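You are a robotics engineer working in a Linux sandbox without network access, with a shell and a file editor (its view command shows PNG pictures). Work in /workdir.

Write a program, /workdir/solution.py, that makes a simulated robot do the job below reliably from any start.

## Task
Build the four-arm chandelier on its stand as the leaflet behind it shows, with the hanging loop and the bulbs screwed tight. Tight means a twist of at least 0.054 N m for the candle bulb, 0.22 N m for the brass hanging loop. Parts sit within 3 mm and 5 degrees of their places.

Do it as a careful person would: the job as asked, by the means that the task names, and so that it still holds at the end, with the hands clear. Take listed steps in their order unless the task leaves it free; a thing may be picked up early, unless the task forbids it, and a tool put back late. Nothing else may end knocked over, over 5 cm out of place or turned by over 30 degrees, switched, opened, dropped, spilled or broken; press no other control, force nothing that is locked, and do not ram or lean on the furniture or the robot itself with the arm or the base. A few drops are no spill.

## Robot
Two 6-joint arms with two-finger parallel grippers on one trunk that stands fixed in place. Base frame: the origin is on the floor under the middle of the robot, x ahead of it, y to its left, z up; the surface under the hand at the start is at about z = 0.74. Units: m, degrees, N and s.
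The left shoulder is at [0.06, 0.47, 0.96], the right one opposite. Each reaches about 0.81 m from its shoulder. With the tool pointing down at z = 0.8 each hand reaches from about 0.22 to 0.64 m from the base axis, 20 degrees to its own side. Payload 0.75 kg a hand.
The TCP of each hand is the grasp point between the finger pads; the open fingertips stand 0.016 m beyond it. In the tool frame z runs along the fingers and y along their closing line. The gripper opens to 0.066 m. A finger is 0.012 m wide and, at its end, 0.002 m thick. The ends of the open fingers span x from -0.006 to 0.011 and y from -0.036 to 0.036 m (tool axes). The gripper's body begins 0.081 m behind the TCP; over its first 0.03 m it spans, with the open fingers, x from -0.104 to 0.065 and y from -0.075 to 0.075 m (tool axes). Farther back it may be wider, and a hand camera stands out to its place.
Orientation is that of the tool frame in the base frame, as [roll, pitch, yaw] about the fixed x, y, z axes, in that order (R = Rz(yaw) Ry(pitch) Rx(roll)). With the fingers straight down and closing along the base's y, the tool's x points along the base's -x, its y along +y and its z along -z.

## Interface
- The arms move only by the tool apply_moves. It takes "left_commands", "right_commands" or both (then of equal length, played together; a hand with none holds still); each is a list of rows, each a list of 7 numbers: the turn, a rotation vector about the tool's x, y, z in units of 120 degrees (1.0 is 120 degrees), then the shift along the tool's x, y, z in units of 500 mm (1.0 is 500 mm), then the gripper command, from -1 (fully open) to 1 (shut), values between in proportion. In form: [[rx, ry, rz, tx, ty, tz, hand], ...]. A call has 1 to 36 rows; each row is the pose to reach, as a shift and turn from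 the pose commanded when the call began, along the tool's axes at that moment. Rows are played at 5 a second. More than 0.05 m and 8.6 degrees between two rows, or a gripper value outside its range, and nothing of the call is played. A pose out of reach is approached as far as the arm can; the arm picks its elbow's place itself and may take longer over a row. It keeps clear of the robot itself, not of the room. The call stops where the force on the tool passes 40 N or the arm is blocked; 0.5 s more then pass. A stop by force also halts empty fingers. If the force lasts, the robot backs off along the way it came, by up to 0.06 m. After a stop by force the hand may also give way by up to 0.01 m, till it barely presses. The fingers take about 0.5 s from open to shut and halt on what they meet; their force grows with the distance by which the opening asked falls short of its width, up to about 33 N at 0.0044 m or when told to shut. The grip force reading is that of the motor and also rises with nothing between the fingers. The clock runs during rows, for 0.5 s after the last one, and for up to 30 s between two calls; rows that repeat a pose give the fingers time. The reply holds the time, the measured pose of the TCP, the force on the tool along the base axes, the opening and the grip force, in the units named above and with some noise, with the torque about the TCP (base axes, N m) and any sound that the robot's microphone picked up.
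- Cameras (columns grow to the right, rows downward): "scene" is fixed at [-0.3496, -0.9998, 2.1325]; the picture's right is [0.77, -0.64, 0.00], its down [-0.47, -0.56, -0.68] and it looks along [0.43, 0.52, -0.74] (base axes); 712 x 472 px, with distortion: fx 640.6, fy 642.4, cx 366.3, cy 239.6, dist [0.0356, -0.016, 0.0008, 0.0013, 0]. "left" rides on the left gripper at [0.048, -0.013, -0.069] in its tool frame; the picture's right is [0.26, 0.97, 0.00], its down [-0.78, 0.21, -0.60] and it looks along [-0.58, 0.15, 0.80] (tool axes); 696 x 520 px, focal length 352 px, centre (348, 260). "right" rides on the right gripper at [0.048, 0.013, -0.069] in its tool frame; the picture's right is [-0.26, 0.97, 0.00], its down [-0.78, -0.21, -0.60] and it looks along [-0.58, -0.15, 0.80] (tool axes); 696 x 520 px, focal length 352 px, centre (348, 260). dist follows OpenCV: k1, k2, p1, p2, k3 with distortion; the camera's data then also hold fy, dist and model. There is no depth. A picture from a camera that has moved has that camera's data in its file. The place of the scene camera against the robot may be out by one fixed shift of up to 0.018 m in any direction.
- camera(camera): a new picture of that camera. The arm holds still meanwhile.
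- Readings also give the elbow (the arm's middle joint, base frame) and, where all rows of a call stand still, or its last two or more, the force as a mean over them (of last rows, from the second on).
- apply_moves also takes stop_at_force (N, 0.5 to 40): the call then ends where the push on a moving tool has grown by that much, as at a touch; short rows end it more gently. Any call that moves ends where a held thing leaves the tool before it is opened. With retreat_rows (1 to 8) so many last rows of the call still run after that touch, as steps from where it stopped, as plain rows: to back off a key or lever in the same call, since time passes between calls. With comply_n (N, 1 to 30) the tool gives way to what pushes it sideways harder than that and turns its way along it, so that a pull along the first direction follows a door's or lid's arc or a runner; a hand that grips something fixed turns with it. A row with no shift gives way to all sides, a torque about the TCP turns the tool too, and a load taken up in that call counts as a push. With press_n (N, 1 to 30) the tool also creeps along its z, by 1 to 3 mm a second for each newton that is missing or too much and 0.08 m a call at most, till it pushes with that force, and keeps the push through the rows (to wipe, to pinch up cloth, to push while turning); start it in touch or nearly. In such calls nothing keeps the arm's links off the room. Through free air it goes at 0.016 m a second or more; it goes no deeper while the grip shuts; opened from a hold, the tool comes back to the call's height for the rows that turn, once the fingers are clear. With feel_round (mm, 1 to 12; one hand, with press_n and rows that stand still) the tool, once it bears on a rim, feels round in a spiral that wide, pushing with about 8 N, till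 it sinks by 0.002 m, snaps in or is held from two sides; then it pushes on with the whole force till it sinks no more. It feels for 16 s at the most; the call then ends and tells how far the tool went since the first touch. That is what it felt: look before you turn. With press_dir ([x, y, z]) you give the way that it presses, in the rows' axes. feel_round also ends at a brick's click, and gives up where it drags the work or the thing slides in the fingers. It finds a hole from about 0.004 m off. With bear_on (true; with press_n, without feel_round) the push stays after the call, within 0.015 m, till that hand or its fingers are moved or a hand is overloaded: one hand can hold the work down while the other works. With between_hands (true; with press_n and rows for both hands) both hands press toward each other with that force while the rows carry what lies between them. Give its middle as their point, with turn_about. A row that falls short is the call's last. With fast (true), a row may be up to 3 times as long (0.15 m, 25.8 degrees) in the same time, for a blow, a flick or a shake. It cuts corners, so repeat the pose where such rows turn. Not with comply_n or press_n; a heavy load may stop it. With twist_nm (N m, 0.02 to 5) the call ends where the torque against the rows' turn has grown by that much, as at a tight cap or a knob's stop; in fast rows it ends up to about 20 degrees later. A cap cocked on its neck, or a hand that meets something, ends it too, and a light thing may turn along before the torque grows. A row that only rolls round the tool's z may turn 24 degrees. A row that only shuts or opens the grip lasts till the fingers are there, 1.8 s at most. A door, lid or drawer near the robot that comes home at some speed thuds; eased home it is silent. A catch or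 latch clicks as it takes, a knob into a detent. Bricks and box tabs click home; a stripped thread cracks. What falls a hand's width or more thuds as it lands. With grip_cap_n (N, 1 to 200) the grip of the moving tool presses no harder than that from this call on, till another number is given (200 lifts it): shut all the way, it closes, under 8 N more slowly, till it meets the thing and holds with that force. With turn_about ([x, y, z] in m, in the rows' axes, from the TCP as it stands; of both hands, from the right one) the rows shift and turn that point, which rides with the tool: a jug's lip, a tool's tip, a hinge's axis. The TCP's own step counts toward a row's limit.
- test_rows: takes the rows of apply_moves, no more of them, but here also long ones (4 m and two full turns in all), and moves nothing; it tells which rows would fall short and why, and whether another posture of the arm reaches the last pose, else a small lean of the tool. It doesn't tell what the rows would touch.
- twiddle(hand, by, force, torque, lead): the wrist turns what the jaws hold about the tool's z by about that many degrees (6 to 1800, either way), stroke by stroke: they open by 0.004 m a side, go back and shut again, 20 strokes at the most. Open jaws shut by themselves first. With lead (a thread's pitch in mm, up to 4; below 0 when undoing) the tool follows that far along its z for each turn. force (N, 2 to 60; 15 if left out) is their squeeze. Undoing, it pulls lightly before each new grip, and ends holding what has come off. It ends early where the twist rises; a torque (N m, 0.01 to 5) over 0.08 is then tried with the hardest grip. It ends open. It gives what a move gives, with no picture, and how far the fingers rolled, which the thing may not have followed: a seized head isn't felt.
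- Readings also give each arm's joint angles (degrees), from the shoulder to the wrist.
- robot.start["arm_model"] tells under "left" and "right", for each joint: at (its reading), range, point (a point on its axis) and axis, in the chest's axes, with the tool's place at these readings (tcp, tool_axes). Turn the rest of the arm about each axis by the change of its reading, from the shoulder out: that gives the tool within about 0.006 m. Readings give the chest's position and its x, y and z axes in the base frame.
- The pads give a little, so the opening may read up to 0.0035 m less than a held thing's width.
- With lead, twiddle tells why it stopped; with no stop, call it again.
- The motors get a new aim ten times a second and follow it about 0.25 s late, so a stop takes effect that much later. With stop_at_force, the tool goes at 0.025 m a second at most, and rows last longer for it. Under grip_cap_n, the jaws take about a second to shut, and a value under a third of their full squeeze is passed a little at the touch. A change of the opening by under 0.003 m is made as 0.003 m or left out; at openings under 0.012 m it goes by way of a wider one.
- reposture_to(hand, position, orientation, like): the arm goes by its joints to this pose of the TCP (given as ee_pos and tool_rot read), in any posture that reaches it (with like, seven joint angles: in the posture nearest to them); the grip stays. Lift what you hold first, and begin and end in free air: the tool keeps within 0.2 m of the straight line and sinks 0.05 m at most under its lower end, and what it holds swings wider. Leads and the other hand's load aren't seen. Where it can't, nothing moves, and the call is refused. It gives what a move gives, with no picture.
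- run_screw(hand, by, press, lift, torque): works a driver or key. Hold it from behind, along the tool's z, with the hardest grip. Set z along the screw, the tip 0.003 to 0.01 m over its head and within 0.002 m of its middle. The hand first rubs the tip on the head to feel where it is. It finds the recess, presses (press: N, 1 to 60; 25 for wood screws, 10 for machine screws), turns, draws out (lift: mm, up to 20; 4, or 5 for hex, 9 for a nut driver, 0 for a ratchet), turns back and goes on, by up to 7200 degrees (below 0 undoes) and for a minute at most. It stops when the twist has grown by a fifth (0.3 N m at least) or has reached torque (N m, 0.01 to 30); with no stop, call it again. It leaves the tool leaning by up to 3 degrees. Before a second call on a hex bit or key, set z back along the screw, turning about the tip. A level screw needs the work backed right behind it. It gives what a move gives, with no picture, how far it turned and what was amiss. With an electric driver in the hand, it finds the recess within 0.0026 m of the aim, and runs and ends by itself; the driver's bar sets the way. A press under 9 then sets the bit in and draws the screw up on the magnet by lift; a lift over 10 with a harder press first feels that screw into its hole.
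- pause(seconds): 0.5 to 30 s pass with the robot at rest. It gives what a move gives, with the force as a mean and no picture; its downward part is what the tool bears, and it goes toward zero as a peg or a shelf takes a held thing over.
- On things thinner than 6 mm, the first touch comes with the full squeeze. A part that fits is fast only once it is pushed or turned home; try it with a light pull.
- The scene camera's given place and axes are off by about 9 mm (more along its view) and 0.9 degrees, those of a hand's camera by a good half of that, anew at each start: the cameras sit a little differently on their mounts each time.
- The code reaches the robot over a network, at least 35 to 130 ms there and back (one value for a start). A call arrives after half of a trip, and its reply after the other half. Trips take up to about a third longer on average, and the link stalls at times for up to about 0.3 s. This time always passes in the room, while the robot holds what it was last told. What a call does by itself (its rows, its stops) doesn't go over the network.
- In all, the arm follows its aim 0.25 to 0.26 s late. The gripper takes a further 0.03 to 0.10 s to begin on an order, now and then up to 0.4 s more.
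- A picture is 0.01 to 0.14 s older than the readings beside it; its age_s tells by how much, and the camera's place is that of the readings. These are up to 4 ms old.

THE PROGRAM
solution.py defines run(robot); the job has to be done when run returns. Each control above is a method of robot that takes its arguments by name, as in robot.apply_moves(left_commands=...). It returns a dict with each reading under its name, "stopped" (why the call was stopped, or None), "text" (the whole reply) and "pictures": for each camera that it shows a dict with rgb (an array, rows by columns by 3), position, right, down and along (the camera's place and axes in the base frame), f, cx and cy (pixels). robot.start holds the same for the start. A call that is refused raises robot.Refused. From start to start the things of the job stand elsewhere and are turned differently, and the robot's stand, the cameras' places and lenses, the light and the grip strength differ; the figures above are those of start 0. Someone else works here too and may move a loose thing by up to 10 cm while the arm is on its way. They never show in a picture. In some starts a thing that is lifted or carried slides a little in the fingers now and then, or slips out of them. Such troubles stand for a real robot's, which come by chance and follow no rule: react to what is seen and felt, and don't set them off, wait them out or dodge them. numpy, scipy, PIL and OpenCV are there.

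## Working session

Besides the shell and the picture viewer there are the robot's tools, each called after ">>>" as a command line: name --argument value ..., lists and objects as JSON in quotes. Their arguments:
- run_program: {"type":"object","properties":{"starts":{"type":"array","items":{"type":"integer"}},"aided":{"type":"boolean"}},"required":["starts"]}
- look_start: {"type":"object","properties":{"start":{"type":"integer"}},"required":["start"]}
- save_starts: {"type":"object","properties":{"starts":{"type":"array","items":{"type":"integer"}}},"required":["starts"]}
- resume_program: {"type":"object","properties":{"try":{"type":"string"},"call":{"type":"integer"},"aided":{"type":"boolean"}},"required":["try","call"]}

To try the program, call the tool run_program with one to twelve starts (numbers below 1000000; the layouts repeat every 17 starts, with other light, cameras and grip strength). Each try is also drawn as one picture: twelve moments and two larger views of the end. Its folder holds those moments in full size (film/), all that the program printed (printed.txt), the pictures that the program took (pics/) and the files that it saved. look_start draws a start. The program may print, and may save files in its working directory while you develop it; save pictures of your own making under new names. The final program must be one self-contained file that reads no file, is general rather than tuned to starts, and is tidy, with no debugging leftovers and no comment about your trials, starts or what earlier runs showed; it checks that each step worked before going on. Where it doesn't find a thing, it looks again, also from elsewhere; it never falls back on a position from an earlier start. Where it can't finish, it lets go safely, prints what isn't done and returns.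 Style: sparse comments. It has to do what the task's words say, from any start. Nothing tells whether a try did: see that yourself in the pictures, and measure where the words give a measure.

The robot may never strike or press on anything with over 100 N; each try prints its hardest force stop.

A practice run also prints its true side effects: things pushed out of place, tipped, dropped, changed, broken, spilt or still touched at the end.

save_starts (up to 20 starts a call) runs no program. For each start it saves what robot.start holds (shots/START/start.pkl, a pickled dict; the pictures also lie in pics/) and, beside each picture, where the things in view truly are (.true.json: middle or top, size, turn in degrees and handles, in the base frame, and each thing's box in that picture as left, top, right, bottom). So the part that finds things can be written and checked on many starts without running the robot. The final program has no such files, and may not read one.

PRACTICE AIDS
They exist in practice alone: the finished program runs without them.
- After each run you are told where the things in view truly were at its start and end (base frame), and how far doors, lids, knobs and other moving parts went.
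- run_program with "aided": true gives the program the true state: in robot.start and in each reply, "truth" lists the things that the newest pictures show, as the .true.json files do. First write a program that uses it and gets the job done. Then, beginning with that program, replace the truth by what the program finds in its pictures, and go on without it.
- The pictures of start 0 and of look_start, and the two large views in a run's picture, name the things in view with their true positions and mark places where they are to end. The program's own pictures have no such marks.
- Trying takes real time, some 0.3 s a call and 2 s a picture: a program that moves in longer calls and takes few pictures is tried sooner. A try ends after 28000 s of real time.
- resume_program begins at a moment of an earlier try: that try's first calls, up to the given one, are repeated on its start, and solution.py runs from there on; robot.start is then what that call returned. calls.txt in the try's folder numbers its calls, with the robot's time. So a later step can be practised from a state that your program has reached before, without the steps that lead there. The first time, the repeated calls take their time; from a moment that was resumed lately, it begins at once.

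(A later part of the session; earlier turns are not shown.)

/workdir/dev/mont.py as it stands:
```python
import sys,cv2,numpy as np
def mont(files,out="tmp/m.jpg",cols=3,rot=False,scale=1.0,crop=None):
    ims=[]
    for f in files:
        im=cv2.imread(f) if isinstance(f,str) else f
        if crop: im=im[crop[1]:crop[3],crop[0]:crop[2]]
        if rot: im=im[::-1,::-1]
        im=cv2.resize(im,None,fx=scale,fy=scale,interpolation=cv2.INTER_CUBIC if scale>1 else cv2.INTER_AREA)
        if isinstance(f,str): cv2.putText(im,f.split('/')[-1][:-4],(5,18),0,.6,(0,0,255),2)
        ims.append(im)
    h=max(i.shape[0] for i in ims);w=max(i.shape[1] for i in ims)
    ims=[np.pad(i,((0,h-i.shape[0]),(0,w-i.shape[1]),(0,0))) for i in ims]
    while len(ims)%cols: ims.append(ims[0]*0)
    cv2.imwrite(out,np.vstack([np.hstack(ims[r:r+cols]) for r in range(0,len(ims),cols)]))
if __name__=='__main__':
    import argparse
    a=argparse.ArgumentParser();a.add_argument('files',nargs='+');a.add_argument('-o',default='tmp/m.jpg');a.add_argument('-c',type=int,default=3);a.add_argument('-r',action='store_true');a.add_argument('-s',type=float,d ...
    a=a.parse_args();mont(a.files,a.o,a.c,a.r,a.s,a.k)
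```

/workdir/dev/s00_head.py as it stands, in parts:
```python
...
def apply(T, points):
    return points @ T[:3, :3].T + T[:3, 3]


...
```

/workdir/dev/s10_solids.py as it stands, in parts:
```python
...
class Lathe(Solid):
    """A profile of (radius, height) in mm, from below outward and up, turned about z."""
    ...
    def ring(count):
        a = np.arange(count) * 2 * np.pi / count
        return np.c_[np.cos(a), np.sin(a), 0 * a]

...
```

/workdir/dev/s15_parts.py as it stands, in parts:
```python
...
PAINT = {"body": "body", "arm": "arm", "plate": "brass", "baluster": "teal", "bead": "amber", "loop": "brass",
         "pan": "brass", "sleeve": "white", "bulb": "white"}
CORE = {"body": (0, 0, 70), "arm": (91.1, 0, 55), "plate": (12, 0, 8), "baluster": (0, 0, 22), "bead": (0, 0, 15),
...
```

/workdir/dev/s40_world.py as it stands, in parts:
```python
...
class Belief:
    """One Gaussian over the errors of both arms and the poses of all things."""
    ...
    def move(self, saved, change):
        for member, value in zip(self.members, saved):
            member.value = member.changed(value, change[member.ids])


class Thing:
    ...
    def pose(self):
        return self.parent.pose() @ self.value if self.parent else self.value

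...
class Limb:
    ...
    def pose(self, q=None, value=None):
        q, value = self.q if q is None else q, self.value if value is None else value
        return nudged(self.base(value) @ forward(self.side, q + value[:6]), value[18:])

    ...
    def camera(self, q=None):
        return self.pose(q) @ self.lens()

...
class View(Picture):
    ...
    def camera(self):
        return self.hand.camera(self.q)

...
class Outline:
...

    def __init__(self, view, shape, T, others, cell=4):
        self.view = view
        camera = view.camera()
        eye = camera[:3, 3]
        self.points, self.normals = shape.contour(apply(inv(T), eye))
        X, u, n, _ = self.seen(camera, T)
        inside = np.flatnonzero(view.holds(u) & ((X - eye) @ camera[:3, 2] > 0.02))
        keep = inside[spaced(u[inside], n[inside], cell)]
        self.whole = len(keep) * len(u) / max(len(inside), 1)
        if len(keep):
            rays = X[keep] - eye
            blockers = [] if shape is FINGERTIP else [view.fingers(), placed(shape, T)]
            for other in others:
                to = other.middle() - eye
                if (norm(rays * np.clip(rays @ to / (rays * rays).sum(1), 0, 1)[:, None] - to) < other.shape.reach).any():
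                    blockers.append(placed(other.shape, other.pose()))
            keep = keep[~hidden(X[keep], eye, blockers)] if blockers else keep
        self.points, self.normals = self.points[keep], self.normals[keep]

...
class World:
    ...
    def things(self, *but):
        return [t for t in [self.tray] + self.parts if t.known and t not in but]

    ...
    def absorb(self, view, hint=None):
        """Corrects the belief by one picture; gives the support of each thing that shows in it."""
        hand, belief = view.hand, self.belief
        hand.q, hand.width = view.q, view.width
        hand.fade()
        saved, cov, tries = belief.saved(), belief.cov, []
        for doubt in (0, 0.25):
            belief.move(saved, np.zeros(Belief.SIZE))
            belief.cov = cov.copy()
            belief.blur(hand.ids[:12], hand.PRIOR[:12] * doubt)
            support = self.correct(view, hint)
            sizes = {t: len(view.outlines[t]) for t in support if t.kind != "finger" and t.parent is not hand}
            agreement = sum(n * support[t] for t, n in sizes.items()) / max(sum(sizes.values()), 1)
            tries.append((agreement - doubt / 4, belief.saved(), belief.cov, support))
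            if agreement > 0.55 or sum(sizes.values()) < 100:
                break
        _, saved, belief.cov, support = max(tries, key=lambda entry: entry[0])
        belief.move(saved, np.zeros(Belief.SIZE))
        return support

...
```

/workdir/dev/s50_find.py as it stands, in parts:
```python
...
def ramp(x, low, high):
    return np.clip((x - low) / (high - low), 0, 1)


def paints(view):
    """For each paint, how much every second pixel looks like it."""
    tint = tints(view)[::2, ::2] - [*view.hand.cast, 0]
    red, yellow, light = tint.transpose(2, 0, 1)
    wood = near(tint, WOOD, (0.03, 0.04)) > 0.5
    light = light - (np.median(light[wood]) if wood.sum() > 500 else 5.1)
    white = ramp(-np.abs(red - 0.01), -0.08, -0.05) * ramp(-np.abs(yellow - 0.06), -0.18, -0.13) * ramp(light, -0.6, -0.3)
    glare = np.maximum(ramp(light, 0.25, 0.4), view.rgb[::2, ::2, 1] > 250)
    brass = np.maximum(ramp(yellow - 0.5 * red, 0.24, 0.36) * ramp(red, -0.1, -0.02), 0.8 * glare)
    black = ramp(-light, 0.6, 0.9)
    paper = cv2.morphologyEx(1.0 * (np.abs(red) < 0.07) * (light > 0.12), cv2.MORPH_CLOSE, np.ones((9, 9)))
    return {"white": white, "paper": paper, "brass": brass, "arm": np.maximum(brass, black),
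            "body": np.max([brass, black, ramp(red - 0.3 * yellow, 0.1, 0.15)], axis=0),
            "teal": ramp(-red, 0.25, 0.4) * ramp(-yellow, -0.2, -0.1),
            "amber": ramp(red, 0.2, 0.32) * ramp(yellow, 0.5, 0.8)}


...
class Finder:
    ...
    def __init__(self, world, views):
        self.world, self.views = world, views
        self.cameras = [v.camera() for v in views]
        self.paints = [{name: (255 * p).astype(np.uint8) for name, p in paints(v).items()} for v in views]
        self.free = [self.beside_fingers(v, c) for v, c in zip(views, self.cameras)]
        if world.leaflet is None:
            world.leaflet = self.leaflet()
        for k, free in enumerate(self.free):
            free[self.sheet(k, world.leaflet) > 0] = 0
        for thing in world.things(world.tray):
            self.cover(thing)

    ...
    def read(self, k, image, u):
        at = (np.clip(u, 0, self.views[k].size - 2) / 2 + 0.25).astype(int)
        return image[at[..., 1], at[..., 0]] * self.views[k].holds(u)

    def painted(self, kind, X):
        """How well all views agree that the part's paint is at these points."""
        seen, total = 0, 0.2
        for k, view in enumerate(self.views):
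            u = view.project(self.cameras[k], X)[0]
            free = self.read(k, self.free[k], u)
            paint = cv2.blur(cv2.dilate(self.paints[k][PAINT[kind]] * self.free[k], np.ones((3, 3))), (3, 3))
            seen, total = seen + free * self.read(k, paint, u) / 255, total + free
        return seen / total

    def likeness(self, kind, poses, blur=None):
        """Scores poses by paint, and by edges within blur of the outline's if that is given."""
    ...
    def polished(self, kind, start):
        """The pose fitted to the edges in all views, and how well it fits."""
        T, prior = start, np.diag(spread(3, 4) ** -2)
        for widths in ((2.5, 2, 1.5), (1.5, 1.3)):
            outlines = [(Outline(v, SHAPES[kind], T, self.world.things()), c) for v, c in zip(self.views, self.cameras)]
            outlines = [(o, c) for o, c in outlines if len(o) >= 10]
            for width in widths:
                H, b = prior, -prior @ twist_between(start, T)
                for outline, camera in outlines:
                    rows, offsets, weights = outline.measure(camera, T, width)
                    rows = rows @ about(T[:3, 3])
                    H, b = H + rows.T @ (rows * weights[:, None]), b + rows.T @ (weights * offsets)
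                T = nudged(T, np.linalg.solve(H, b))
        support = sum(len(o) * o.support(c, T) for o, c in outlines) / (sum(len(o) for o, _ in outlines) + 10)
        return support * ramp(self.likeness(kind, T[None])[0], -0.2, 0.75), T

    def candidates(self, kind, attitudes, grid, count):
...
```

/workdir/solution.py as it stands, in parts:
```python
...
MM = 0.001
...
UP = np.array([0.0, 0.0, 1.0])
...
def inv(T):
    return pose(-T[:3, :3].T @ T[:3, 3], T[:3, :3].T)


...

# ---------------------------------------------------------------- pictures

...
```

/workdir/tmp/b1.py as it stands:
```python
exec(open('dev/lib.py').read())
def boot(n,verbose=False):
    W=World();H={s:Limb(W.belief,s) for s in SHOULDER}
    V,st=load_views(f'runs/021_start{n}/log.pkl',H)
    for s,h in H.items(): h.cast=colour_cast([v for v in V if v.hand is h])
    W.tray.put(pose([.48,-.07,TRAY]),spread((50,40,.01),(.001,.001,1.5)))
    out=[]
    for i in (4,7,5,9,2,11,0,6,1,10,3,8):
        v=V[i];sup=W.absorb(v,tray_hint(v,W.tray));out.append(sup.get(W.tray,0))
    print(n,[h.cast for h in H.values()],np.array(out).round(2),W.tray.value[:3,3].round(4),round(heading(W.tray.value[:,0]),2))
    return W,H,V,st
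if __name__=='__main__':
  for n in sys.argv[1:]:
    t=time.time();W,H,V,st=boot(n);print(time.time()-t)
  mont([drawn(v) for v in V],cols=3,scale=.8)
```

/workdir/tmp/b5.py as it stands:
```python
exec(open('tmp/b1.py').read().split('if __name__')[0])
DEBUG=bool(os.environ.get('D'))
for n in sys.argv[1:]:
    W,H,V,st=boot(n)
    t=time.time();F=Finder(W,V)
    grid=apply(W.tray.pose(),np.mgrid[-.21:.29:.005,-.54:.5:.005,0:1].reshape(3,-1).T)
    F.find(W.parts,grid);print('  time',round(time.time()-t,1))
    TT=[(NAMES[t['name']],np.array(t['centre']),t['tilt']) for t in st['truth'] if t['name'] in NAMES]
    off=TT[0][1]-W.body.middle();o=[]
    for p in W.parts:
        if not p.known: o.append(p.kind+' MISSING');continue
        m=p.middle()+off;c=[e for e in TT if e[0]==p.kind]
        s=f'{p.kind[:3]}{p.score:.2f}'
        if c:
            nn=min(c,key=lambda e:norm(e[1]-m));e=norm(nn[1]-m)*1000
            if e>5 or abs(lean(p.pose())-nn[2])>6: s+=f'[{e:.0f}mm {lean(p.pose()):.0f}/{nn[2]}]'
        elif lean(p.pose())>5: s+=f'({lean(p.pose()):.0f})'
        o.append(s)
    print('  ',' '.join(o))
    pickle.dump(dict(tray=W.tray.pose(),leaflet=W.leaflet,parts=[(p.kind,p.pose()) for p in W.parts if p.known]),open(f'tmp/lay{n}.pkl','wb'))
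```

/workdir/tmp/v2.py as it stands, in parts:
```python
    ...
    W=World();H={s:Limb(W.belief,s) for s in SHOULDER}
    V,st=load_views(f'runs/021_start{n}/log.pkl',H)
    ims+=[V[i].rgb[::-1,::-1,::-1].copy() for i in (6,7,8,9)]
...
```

View /workdir/tmp/m.jpg

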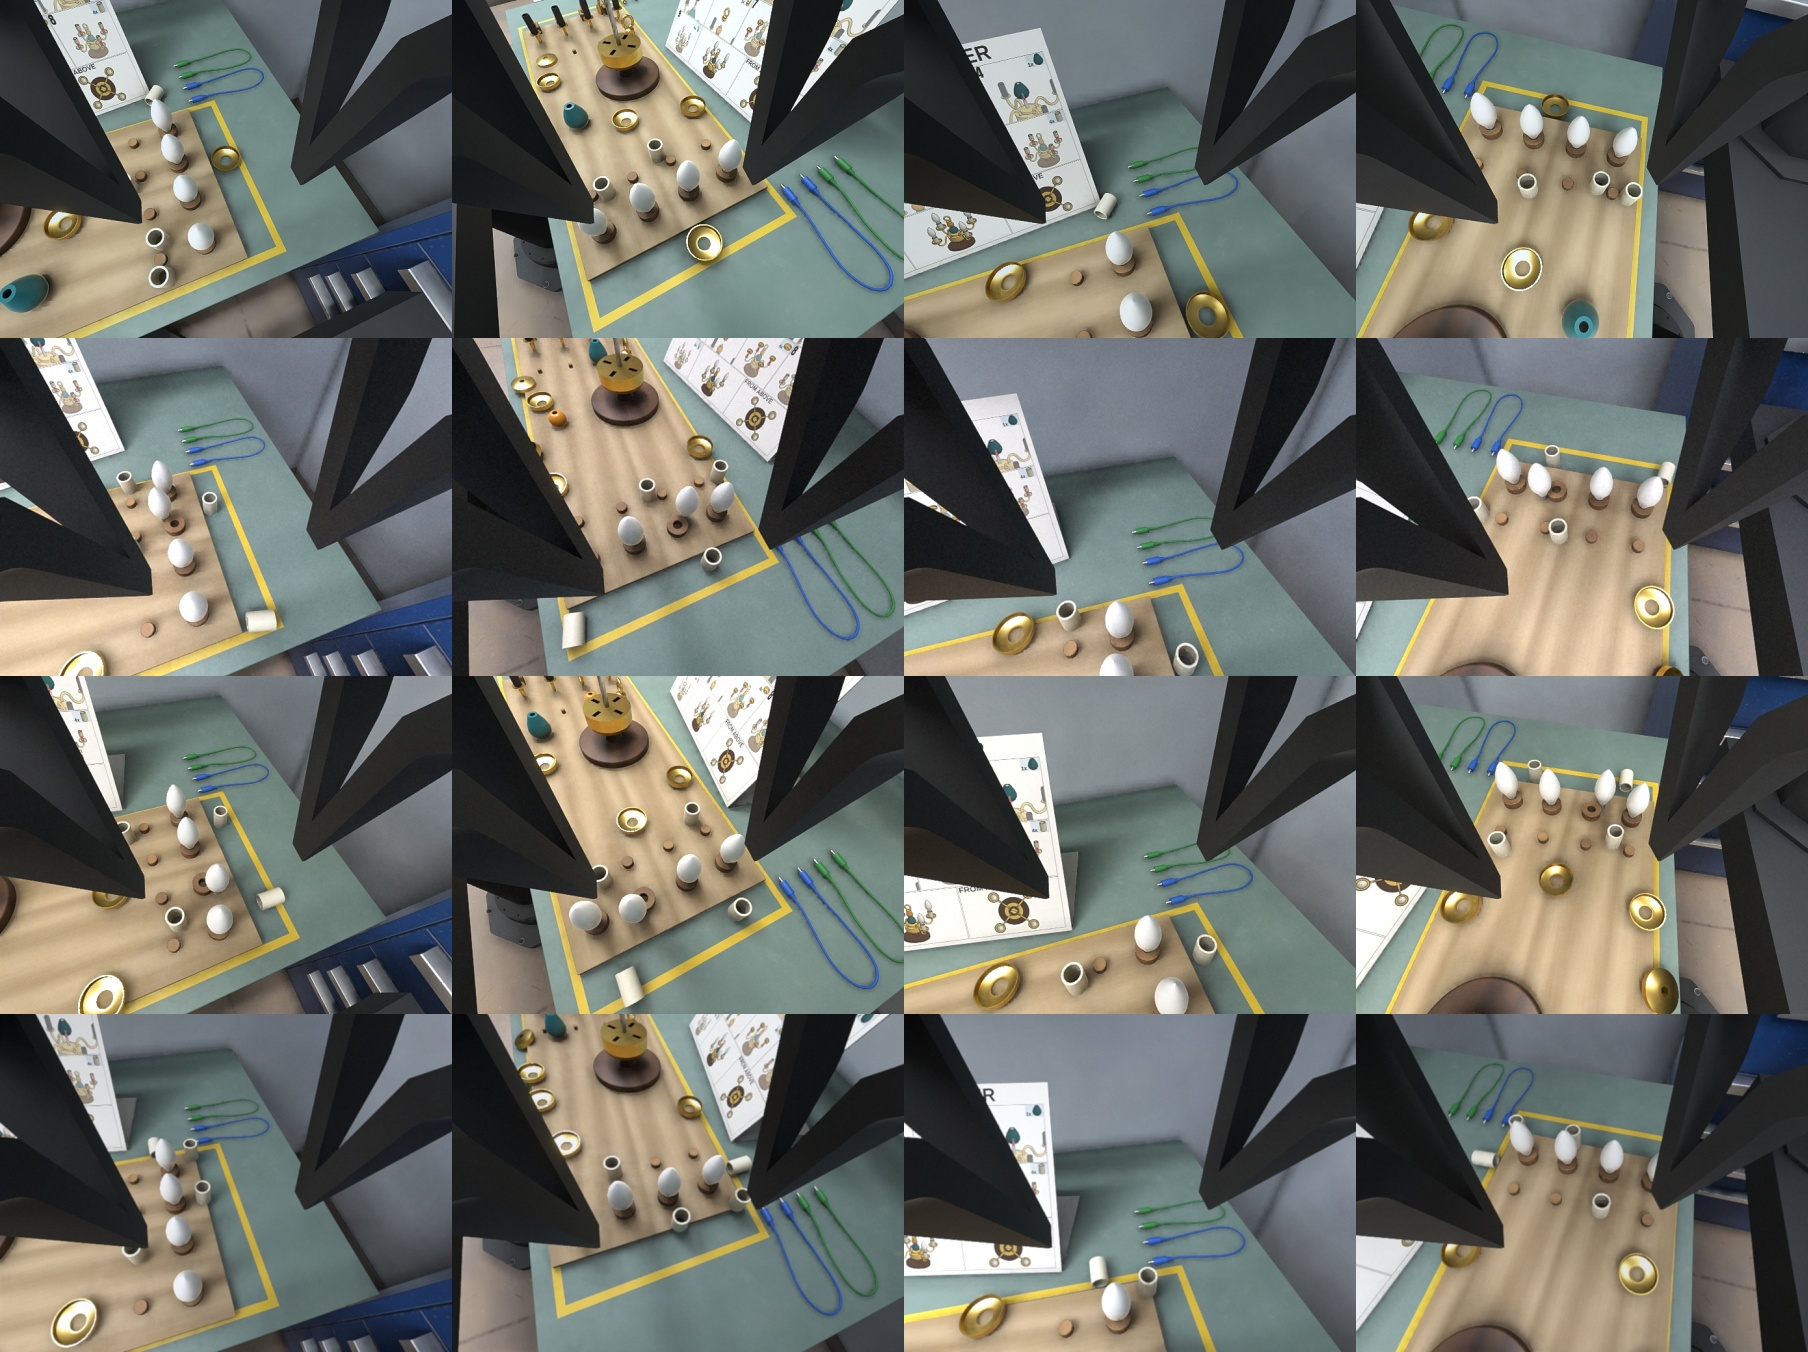

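```bash
cd /workdir; python - <<'E'
s=open('dev/s50_find.py').read()
s=s.replace('''    return {"white": white, "paper": paper,''','''    ivory = ramp(-np.abs(red - 0.015), -0.1, -0.07) * ramp(-np.abs(yellow - 0.1), -0.22, -0.17)
    return {"white": white, "ivory": ivory, "paper": paper,''')
s=s.replace("self.cameras = [v.camera() for v in views]","self.cameras = [world.tray.pose() @ v.over_tray for v in views]")
s=s.replace('''        return support * ramp(self.likeness(kind, T[None])[0], -0.2, 0.75), T
''','''        if kind in ("pan", "plate"):
            bore = self.painted(kind, apply(T, Lathe.ring(12) * 7.6 * MM + UP * (11 if kind == "plate" else 1.5) * MM), 1)
            support += (bore.mean() - 0.6) * (0.25 if kind == "plate" else -0.25)
        return support * ramp(self.likeness(kind, T[None])[0], -0.2, 0.75), T
''')
s=s.replace("def painted(self, kind, X):","def painted(self, kind, X, size=3):").replace("np.ones((3, 3))), (3, 3))","np.ones((size, size))), (size, size))")
open('dev/s50_find.py','w').write(s)
s=open('dev/s15_parts.py').read()
s=s.replace('"sleeve": "white"','"sleeve": "ivory"')
open('dev/s15_parts.py','w').write(s)
s=open('dev/s40_world.py').read()
s=s.replace('''        belief.move(saved, np.zeros(Belief.SIZE))
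        return support
''','''        belief.move(saved, np.zeros(Belief.SIZE))
        view.over_tray = inv(self.tray.pose()) @ view.camera()
        return support
''').replace("        camera = view.camera()\n        eye = camera[:3, 3]","        camera = view.camera() if camera is None else camera\n        eye = camera[:3, 3]").replace("others, cell=4):","others, camera=None, cell=4):")
open('dev/s40_world.py','w').write(s)
s=open('dev/s50_find.py').read()
s=s.replace("self.world.things()), c) for","self.world.things(), c), c) for")
open('dev/s50_find.py','w').write(s)
E
export OMP_NUM_THREADS=1 OPENBLAS_NUM_THREADS=1; (D=1 python tmp/b5.py 1 3 0 > tmp/o1.txt 2>&1 &  D=1 python tmp/b5.py 4 6 13 > tmp/o2.txt 2>&1; wait); cat tmp/o1.txt tmp/o2.txt | grep -E "time|bod0|'plate', 'pan'\) 0.62"
```

```text
   ('plate', 'pan') 0.62 [('pla', 0.76, 1, 333, 84), ('pan', 0.71, 7, 483, -285), ('pan', 0.71, 5, 561, -246), ('pan', 0.69, 5, 329, -131), ('pan', 0.58, 1, 382, -229), ('pla', 0.52, 8, 562, -246), ('pan', 0.51, 1, 332, 85), ('pla', 0.43, 8, 328, -133), ('pla', 0.42, 5, 482, -285)]
  time 20.4
   bod0.57 arm0.73 arm0.73[6mm 2/1] arm0.71[5mm 0/1] arm0.68[6mm 1/1] pla0.76 bal0.63 bea0.62 loo0.65 pan0.71[5mm 7/0] pan0.71 pan0.69 pan0.58 sle0.80 sle0.73 sle0.62 sle0.55 bul0.80 bul0.77 bul0.72 bul0.69
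   ('plate', 'pan') 0.62 [('pan', 0.8, 3, 576, -220), ('pan', 0.79, 2, 436, -183), ('pan', 0.75, 3, 454, -474), ('pan', 0.73, 3, 316, 30), ('pla', 0.67, 1, 327, 132), ('pla', 0.62, 11, 574, -220), ('pla', 0.52, 3, 437, -182), ('pla', 0.46, 8, 455, -474), ('pan', 0.35, 6, 327, 131)]
  time 28.0
   bod0.62 arm0.63 arm0.62 arm0.62 arm0.60 pla0.67 bal0.69 bea0.68 loo0.66 pan0.80 pan0.79 pan0.75 pan0.73 sle0.84 sle0.82 sle0.78 sle0.74 bul0.90 bul0.88 bul0.85 bul0.85
   ('plate', 'pan') 0.62 [('pan', 0.77, 4, 401, -242), ('pan', 0.77, 4, 553, -26), ('pan', 0.76, 3, 477, -242), ('pla', 0.72, 1, 328, 128), ('pla', 0.7, 1, 553, -26), ('pan', 0.68, 3, 296, -259), ('pla', 0.51, 2, 479, -244), ('pan', 0.5, 4, 328, 129), ('pla', 0.49, 10, 402, -242)]
  time 17.6
   bod0.77 arm0.74 arm0.74 arm0.71 arm0.70 pla0.72 bal0.62 bea0.71 loo0.65 pan0.77 pan0.77 pan0.76 pan0.68 sle0.78 sle0.77 sle0.76 sle0.76 bul0.85 bul0.83 bul0.83 bul0.83
   ('plate', 'pan') 0.62 [('pan', 0.76, 3, 593, -243), ('pan', 0.76, 5, 301, -235), ('pla', 0.76, 0, 593, -243), ('pan', 0.69, 5, 317, 6), ('pla', 0.65, 33, 276, -145), ('pla', 0.57, 10, 289, 90), ('pan', 0.56, 35, 281, -145), ('pla', 0.45, 1, 318, 7), ('pan', 0.39, 1, 287, 90)]
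  time 21.7
   bod0.74 arm0.71 arm0.66 arm0.65 arm0.63 pla0.65[234mm 33/0] bal0.73 bea0.65 loo0.74 pan0.76 pan0.76 pan0.69 pan0.44[91mm 175/0] sle0.86 sle0.81 sle0.72 sle0.70 bul0.88 bul0.82 bul0.80 bul0.75
   ('plate', 'pan') 0.62 [('pan', 0.76, 3, 561, -234), ('pan', 0.75, 3, 318, -88), ('pan', 0.75, 5, 291, -271), ('pan', 0.74, 3, 434, -295), ('pla', 0.67, 1, 561, -234), ('pla', 0.59, 20, 269, -174), ('pla', 0.57, 7, 434, -296), ('pla', 0.55, 8, 317, -88), ('pan', 0.3, 20, 272, -174)]
  time 33.2
   bod0.58 arm0.67 arm0.61[6mm 2/1] arm0.57 arm0.52[7mm 1/1] pla0.59 bal0.57 bea0.55 loo0.59 pan0.76 pan0.75 pan0.75 pan0.74 sle0.80 sle0.77 sle0.74 sle0.76 bul0.85 bul0.83 bul0.80 bul0.80
   ('plate', 'pan') 0.62 [('pla', 0.82, 25, 281, 114), ('pan', 0.75, 5, 586, -200), ('pan', 0.73, 2, 300, -109), ('pla', 0.7, 2, 587, -201), ('pan', 0.66, 14, 292, -22), ('pan', 0.64, 3, 330, -230), ('pla', 0.36, 11, 301, -109), ('pla', 0.33, 11, 290, -22), ('pan', 0.32, 11, 279, 116)]
  time 15.2
   bod0.66 arm0.80 arm0.79 arm0.78 arm0.75 pla0.82 bal0.72 bea0.78 loo0.63 pan0.75 pan0.73 pan0.66[5mm 14/0] pan0.64 sle0.75 sle0.70 sle0.69 sle0.69 bul0.82 bul0.79 bul0.78 bul0.78
```

```bash
cd /workdir; for r in 015 017 018 019 020; do echo $r: $(ls runs/${r}_start0 | tr '\n' ' ' | cut -c1-900); done; cat dev/ba.py | head -120
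```

```text
015: calls.txt film film.png log.pkl pics printed.txt solution.py v_0a.jpg v_0b.jpg v_0c.jpg v_0d.jpg v_0e.jpg v_0f.jpg v_0g.jpg v_0h.jpg v_0i.jpg v_1a.jpg v_1b.jpg v_1c.jpg v_1d.jpg v_1e.jpg v_1f.jpg v_1g.jpg v_1h.jpg v_1i.jpg
017: calls.txt film film.png log.pkl pics printed.txt solution.py v_Aa.jpg v_Ab.jpg v_Ac.jpg v_Ad.jpg v_Ae.jpg v_Af.jpg v_Ag.jpg v_Ah.jpg v_Ai.jpg v_Ba.jpg v_Bb.jpg v_Bc.jpg v_Bd.jpg v_Be.jpg v_Bf.jpg v_Bg.jpg v_Da.jpg v_Db.jpg v_Dc.jpg v_Dd.jpg v_De.jpg v_Df.jpg v_Dg.jpg v_L0.jpg v_Na.jpg v_Nb.jpg v_Nc.jpg v_Nd.jpg v_Ne.jpg v_Nf.jpg v_Ng.jpg v_Pa.jpg v_Pb.jpg v_Pc.jpg v_Pd.jpg v_Pe.jpg v_Pf.jpg v_Pg.jpg v_Sa.jpg v_Sb.jpg v_Sc.jpg v_Sd.jpg v_Se.jpg v_Sf.jpg v_Sg.jpg v_U0.jpg v_U1.jpg v_U2.jpg v_Ua.jpg v_Ub.jpg v_Uc.jpg v_Ud.jpg v_Ue.jpg v_Uf.jpg
018: calls.txt film film.png pics printed.txt solution.py
019: calls.txt cp_bead.pkl cp_look.pkl film film.png log.pkl pics printed.txt solution.py v_Ba.jpg v_Bb.jpg v_Bc.jpg v_Bd.jpg v_Be.jpg v_Bf.jpg v_Bg.jpg v_Da.jpg v_Db.jpg v_Dc.jpg v_Dd.jpg v_De.jpg v_Df.jpg v_Dg.jpg v_L0.jpg v_L1.jpg v_L91.jpg v_Pa.jpg v_Pb.jpg v_Pc.jpg v_Pd.jpg v_Pe.jpg v_Pf.jpg v_Pg.jpg
020: calls.txt cp_on.pkl cp_tight.pkl film film.png log.pkl pics printed.txt solution.py v_Ld.jpg v_Le.jpg v_Lf.jpg v_a.jpg v_b.jpg v_c.jpg v_d.jpg v_s0.jpg v_s1.jpg v_s2.jpg v_s3.jpg v_s4.jpg v_s5.jpg v_s6.jpg v_s7.jpg v_s8.jpg v_s9.jpg v_z.jpg
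import pickle,sys,json,os,time
for f in ['s00_head','s10_solids','s20_kin','s30_pic','shapes_dev']: exec(open(f'/workdir/dev/{f}.py').read())
np.set_printoptions(precision=3,suppress=True,linewidth=170)
def outline(pic,cam,shape,T,others,tool,width,cell=4):
    eye=cam[:3,3]
    P,M=shape.contour(apply(inv(T),eye));i,j,w=shape.dev
    X=apply(T,P);M=M@T[:3,:3].T
    u,z=pic.project(cam,X)
    k=np.flatnonzero(pic.holds(u)&(z>.02))
    if len(k)<5: return None
    m=M[k]@cam[:3,:3];n=unit(m[:,:2])
    s=spaced(u[k],n,cell);k=k[s];m=m[s];n=n[s]
    tb=inv(tool)
    bl=[lambda Y:finger_distance(apply(tb,Y),width)-2*MM]
    for sh,TT in others:
        c=apply(TT,sh.middle);d=X[k]-eye;t=np.clip(((c-eye)@d.T)/(d*d).sum(1),0,1)
        if (norm(eye+d*t[:,None]-c)<sh.reach).any(): bl.append(placed(sh,TT))
    v=~hidden(X[k],eye,bl);k=k[v];m=m[v];n=n[v]
    if len(k)<5: return None
    g=M[k]*(pic.f/z[k]/norm(m[:,:2]))[:,None]
    return dict(X=X[k],u=u[k],n=n,g=g,i=i[k],j=j[k],w=w[k])
def peaks(pic,o,sig,bias=0):
    rad=int(max(3,np.ceil(2.5*sig)))
    S=pic.edge_profiles(o['u'],o['n'],rad);t=np.arange(-2*rad,2*rad+1)/2
    pk=(S[:,1:-1]>=S[:,2:])&(S[:,1:-1]>S[:,:-2])
    sc=pk*np.minimum(S[:,1:-1],3)*np.exp(-.5*((t[1:-1]-bias)/sig)**2)
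    k=sc.argmax(1);a=np.arange(len(k));l,c,r=S[a,k],S[a,k+1],S[a,k+2]
    off=t[k+1]+.25*(r-l)/np.maximum(2*c-l-r,1e-6)*(sc.max(1)>0)
    w=np.clip((c-.25)/1.0,0,1)*(sc.max(1)>0)
    return off,w
def draw(pic,outs,scale=1,gam=.8):
    im=(255*(pic.rgb[:,:,::-1]/255.)**gam).astype(np.uint8);im=cv2.resize(im,None,fx=scale,fy=scale,interpolation=cv2.INTER_CUBIC)
    for o in outs:
        if o is None: continue
        for u in o['u']: cv2.circle(im,tuple(np.round(((u+.5)*scale-.5)*8).astype(int).tolist()),6,(255,0,255),-1,cv2.LINE_AA,3)
    return im[::-1,::-1].copy()
NAMES={'curved brass arm':'arm','amber bead':'bead','brass drip pan':'pan','teal baluster':'baluster','brass clamping plate':'plate','brass chandelier body':'body','ivory candle sleeve':'sleeve'}
def truth_things(truth):
    out=[]
    for t in truth:
        k=NAMES[t['name']];R=rz(t['yaw']);c=np.array(t['centre'])
        p=c-R@[.0485 if k=='arm' else 0,0,0];p[2]=t['foot_top_z'][0]+(.002 if k=='arm' else 0)
        out.append([k,pose(p,R@ry(1 if k=='arm' else 0))])
    return out
def ba_step(views,things,P,sig,free_shape=(),free_things=True,camprior=(.01,.03),base=None):
    shapes={k:make(k,P) for k in set(t[0] for t in things)}
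    names=[n for n in P if any(n.split('_')[0] in PREFIX[k] for k in free_shape) and n not in FIXED]
    dV={}
    for k in free_shape:
        for n in names:
            if n.split('_')[0] in PREFIX[k]:
                for e in (.01,-.01):
                    s2=make(k,{**P,n:P[n]+e})
                    if len(s2.points)==len(shapes[k].points): dV[k,n]=(s2.points-shapes[k].points)/e;break
    nv,nt=len(views),len(things);N=6*nv+6*nt+len(names);H=np.zeros((N,N));b=np.zeros(N);res=[]
    for a,v in enumerate(views):
        v['outs']=[];rr=[]
        for c,th in enumerate(things):
            k,T=th[:2]
            if 'only' in v and c not in v['only']: continue
            if len(th)>3 and th[3]!=v.get('set'): continue
            o=outline(v['pic'],v['cam'],shapes[k],T,[(shapes[t[0]],t[1]) for t in things if t[0]!='tape' and (len(t)<4 or t[3]==v.get('set'))],v['cam']@v['tool_in_cam'],v['width'])
            if o is None: continue
            o['k']=k;v['outs'].append(o)
            off,w=peaks(v['pic'],o,sig);w=w/(1+(off/sig*1.5)**2)**2/(.25+sig**2/4)*.3
            o['off']=off;o['wt']=w
            g=o['g'];J=[-g,-np.cross(o['X']-v['cam'][:3,3],g),g,np.cross(o['X']-T[:3,3],g)];ids=list(range(6*a,6*a+6))+list(range(6*nv+6*c,6*nv+6*c+6))
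            for m,n in enumerate(names):
                if (k,n) in dV:
                    d=dV[k,n];d=(d[o['i']]*(1-o['w'][:,None])+d[o['j']]*o['w'][:,None])@T[:3,:3].T
                    J.append((d*g).sum(1)[:,None]);ids.append(6*nv+6*nt+m)
            J=np.hstack(J);H[np.ix_(ids,ids)]+=J.T@(J*w[:,None]);b[ids]+=J.T@(w*off);rr.append(np.abs(off))
        v['res']=np.median(np.concatenate(rr)) if rr else -1
        pr=1/np.repeat(camprior,3)**2;s=slice(6*a,6*a+6);H[s,s]+=np.diag(pr);b[s]+=pr*twist_between(v['cam'],v['cam0'])
    for c,th in enumerate(things):
        T0,sd=th[2];pr=1/np.array(sd)**2*(1 if free_things else 1e6);s=slice(6*nv+6*c,6*nv+6*c+6);H[s,s]+=np.diag(pr);b[s]+=pr*twist_between(th[1],T0)*free_things
    for m,n in enumerate(names): H[6*nv+6*nt+m,6*nv+6*nt+m]+=1/.7**2
    x=np.linalg.solve(H,b)
    for a,v in enumerate(views): v['cam']=nudged(v['cam'],x[6*a:6*a+6]);v['H']=H[6*a:6*a+6,6*a:6*a+6]
    for c,th in enumerate(things): th[1]=nudged(th[1],x[6*nv+6*c:6*nv+6*c+6])
    for m,n in enumerate(names): P[n]=float(P[n]+x[6*nv+6*nt+m])
    print('sig',sig,'med',np.median([v['res'] for v in views]).round(2),'step',np.abs(x[:6*nv]).mean().round(5),flush=True)
FIXED={'rod_top','st_r','pl_h','ba_h','be_h','pa_h','sv_h'}
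def cam_of(p): return pose(p['position'],Rotation.from_matrix(np.array([p['right'],p['down'],p['along']]).T).as_matrix())
def view_of(side,read,p):
    c=cam_of(p);tool=pose(read[side+'_ee_pos'],Rotation.from_euler('xyz',read[side+'_tool_rot'],degrees=True).as_matrix())
    return dict(pic=Picture(p),cam=c,cam0=c,camread=c,tool=tool,tool_in_cam=inv(c)@tool,width=read[side+'_width'],side=side,q=np.delete(read[side+'_joint angles'],2),read=read)
def cem_cam(v,sd=(.006,.05),n=1500,rng=np.random.default_rng(0)):
    X=np.vstack([o['X'] for o in v['outs']]);nn=np.vstack([o['n'] for o in v['outs']]);k=rng.permutation(len(X))[:400];X=X[k];nn=nn[k]
    pic=v['pic'];pic.gap_maps=getattr(pic,'gap_maps',None);cam=v['cam'];mu=np.zeros(6);L=np.diag(np.repeat(sd,3))
    for sig in [10,8,6,5,4,3,2.5,2]:
        x=mu+rng.normal(size=(n,6))@L.T
        R=Rotation.from_rotvec(x[:,3:]).as_matrix()@cam[:3,:3];Y=(X[None]-(cam[:3,3]+x[:,:3])[:,None])@R
        u=Y[...,:2]/Y[...,2:]*pic.f+pic.centre
        s=np.exp(-.5*(pic.gaps(u,nn)/sig)**2).mean(1)
        top=x[np.argsort(-s)[:20]];mu=top[:5].mean(0);L=np.linalg.cholesky(np.cov(top.T)*.8+L@L.T*.15)
    v['cam']=nudged(cam,mu);return s.max()
def rectify(v,T,xr,zr,axis=True,s=6,gam=.7,shape=None):
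    if axis:
        d=v['cam'][:3,3]-T[:3,3];T=pose(T[:3,3],rz(heading(d)+90))
    xs,zs=np.meshgrid(np.arange(xr[0],xr[1],1/s),np.arange(zr[1],zr[0],-1/s))
    u,_=v['pic'].project(v['cam'],apply(T,np.dstack([xs,0*xs,zs])*MM))
    im=cv2.remap(v['pic'].rgb[:,:,::-1].copy(),u[...,0].astype(np.float32),u[...,1].astype(np.float32),cv2.INTER_CUBIC)
    im=(255*(im/255.)**gam).astype(np.uint8);ov=im.copy()
    for x in range(int(np.ceil(xr[0]/10))*10,xr[1],10):
        cv2.line(ov,(int((x-xr[0])*s),0),(int((x-xr[0])*s),2000),(255,0,0),1);cv2.putText(im,str(x),(int((x-xr[0])*s),12),0,.4,(0,0,255),1)
    for z in range(int(np.ceil(zr[0]/10))*10,zr[1],10):
        cv2.line(ov,(0,int((zr[1]-z)*s)),(2000,int((zr[1]-z)*s)),(255,0,0),1);cv2.putText(im,str(z),(0,int((zr[1]-z)*s)),0,.4,(0,0,255),1)
    m=(ov==(255,0,0)).all(2);im[m]=im[m]*.6+np.array([255,0,0])*.4
    return im
def save(name,views,things,P):
    for v in views: v['pic'].gap_maps=None
    pickle.dump((views,things,P),open(name,'wb'))
```

```bash
cd /workdir; python dev/mont.py runs/017_start0/v_{Na,Nb,Nd,Nf,Ng,Sd,Pa,Pc,Ba}.jpg -c 3 -s 1.2 -k 150 100 620 520
```

```text
(no output)
```

View /workdir/tmp/m.jpg

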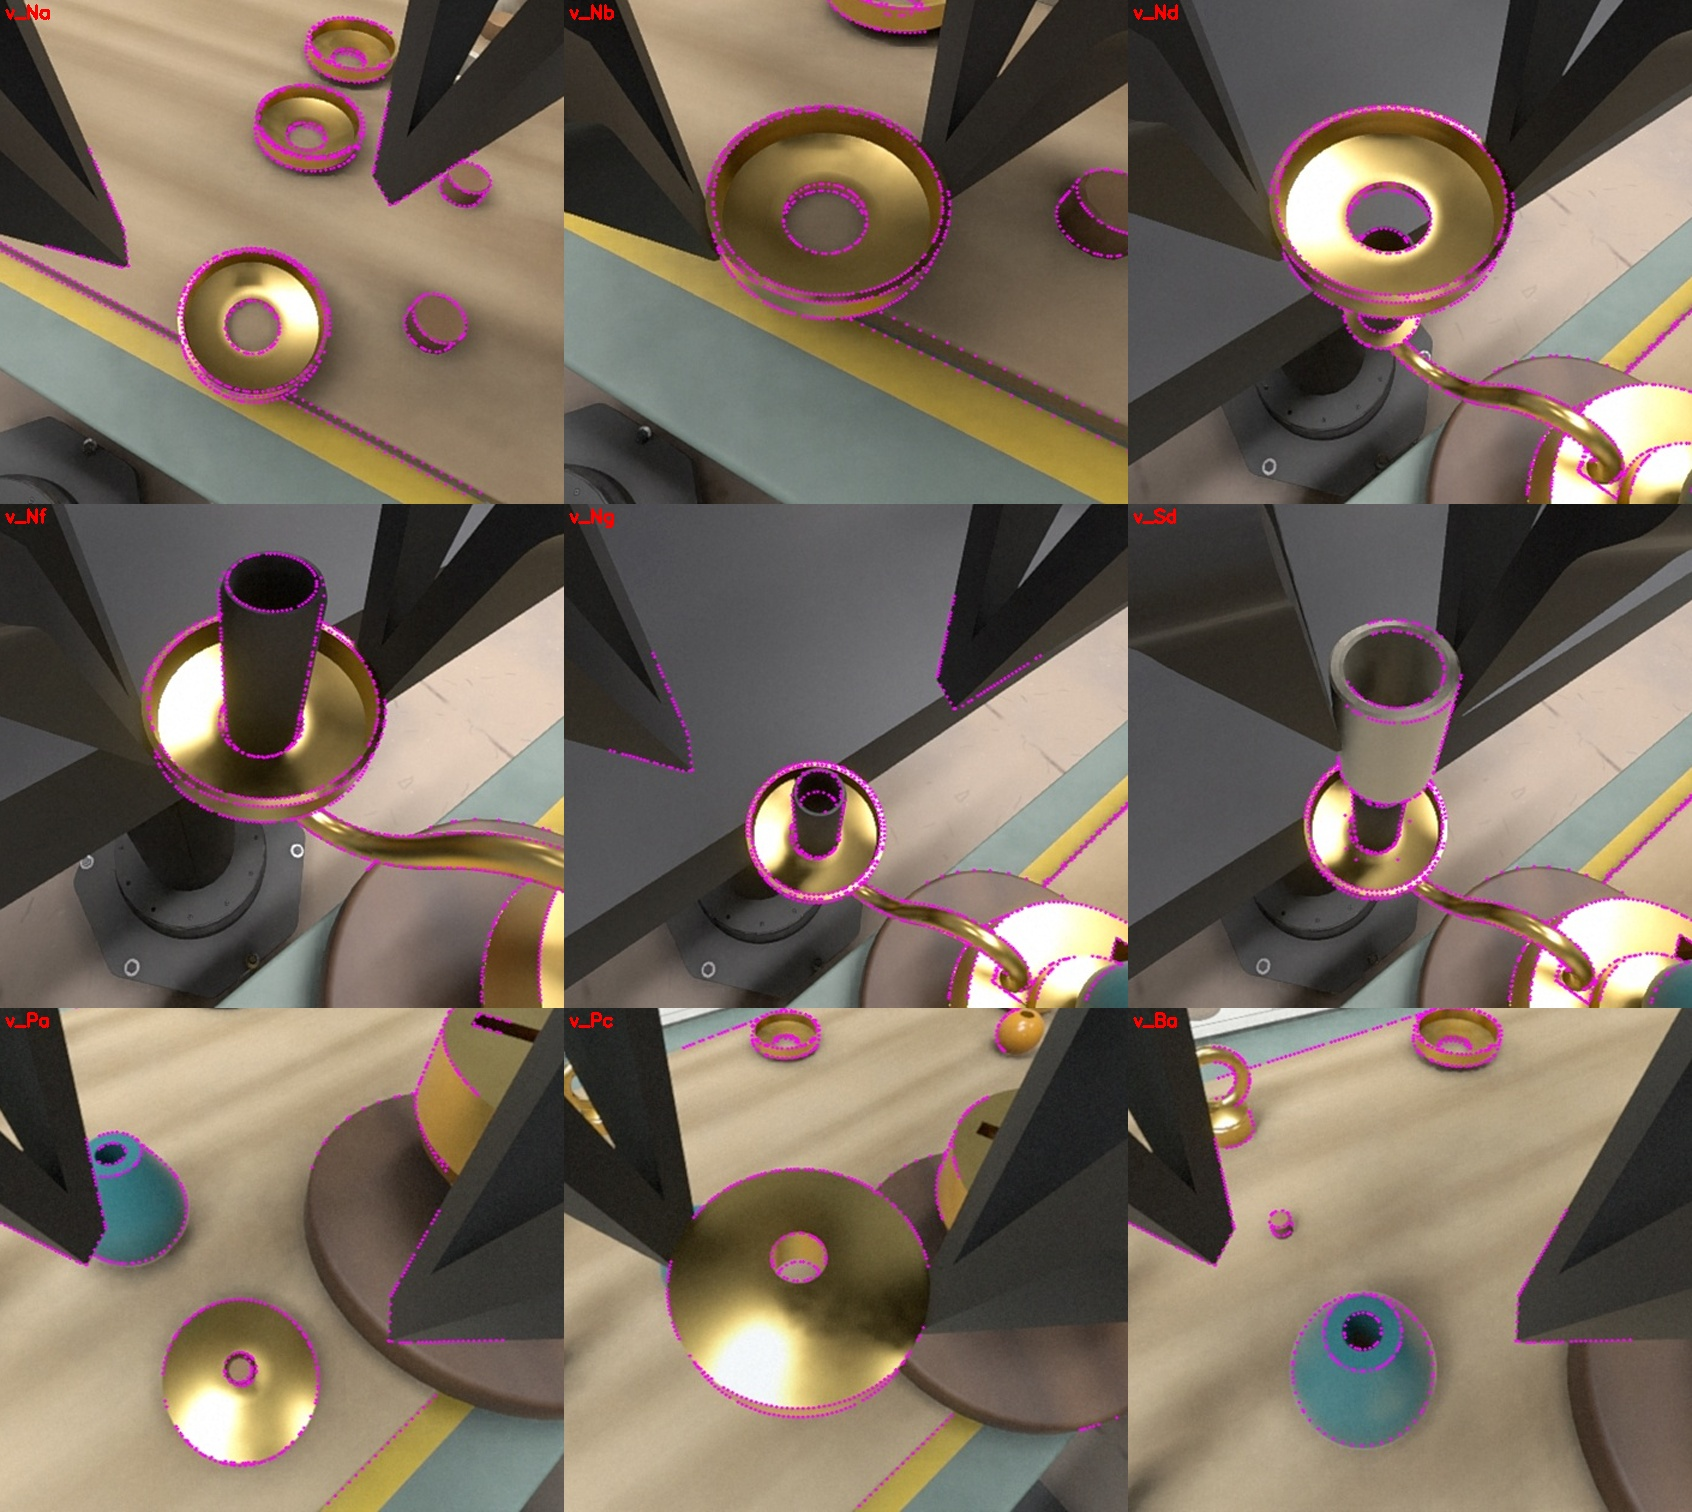

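```bash
cd /workdir; cat > dev/replay.py <<'E'
# replays a run's own solution.py on its log and records frames
import sys,pickle,cv2,os,io,contextlib,types
run=os.path.abspath(sys.argv[1]);L=pickle.load(open(run+'/log.pkl','rb'))
class R:
    class Refused(Exception): pass
    def __init__(s): s.start=L[0][2];s.k=0
    def __getattr__(s,n):
        if n.startswith('__'): raise AttributeError(n)
        def f(**kw):
            s.k+=1;name,_,r=L[s.k];assert name==n,(name,n,s.k)
            r=dict(r);r['pictures']={c:{**p,'rgb':cv2.imdecode(p['rgb'],1)} for c,p in r['pictures'].items()};return r
        return f
os.makedirs('/tmp/rp',exist_ok=True);os.chdir('/tmp/rp')
m=types.ModuleType('sol');sys.modules['sol']=m;g=m.__dict__;exec(open(run+'/solution.py').read(),g)
frames=[];old=g['World'].absorb
def absorb(s,v,*a,**k):
    sup=old(s,v,*a,**k)
    frames.append(dict(rgb=cv2.imencode('.png',v.rgb)[1],f=v.f,cx=v.centre[0]+.5,cy=v.centre[1]+.5,camera=v.camera(),tool=v.hand.pose(),width=v.width,things=[(t.kind,t.pose(),sup.get(t,0)) for t in s.things()]));return sup
g['World'].absorb=absorb
try:
    with contextlib.redirect_stdout(io.StringIO()): g['run'](R())
except BaseException as e: print('ended',repr(e)[:200])
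print(len(frames));pickle.dump(frames,open('/workdir/tmp/frames_'+os.path.basename(run)+'.pkl','wb'))
E
export OMP_NUM_THREADS=1 OPENBLAS_NUM_THREADS=1; (python dev/replay.py runs/017_start0 & (python dev/replay.py runs/015_start0;  python dev/replay.py runs/019_start0); wait)
cat >> tmp/b5.py <<'E'
    if os.environ.get('F'):
        fr=[]
        for rep in range(2):
            for v in V:
                sup=W.absorb(v)
                if rep: fr.append(dict(rgb=cv2.imencode('.png',v.rgb)[1],f=v.f,cx=v.centre[0]+.5,cy=v.centre[1]+.5,camera=v.camera(),tool=v.hand.pose(),width=v.width,things=[(t.kind,t.pose(),sup.get(t,0)) for t in W.things()]))
        pickle.dump(fr,open(f'tmp/frames_s{n}.pkl','wb'))
E
(F=1 python tmp/b5.py 0 2 3 > tmp/o1.txt 2>&1 &  F=1 python tmp/b5.py 7 13 14 > tmp/o2.txt 2>&1; wait); grep bod0 tmp/o[12].txt | cut -c1-100
```

```text
21
31
61
tmp/o1.txt:   bod0.77 arm0.74 arm0.74 arm0.71 arm0.70 pla0.72 bal0.62 bea0.71 loo0.65 pan0.77 pan0.7
tmp/o1.txt:   bod0.75 arm0.76 arm0.74 arm0.73 arm0.68 pla0.83 bal0.77 bea0.66 loo0.75 pan0.87 pan0.8
tmp/o1.txt:   bod0.62 arm0.63 arm0.62 arm0.62 arm0.60 pla0.67 bal0.69 bea0.68 loo0.66 pan0.80 pan0.7
tmp/o2.txt:   bod0.74 arm0.76 arm0.76 arm0.75 arm0.58 pla0.79 bal0.65 bea0.71 loo0.75 pan0.79 pan0.7
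tmp/o2.txt:   bod0.66 arm0.80 arm0.79 arm0.78 arm0.75 pla0.82 bal0.72 bea0.78 loo0.63 pan0.75 pan0.7
tmp/o2.txt:   bod0.75 arm0.78 arm0.74 arm0.72 arm0.71 pla0.77 bal0.63 bea0.78 loo0.70 pan0.76 pan0.6
```

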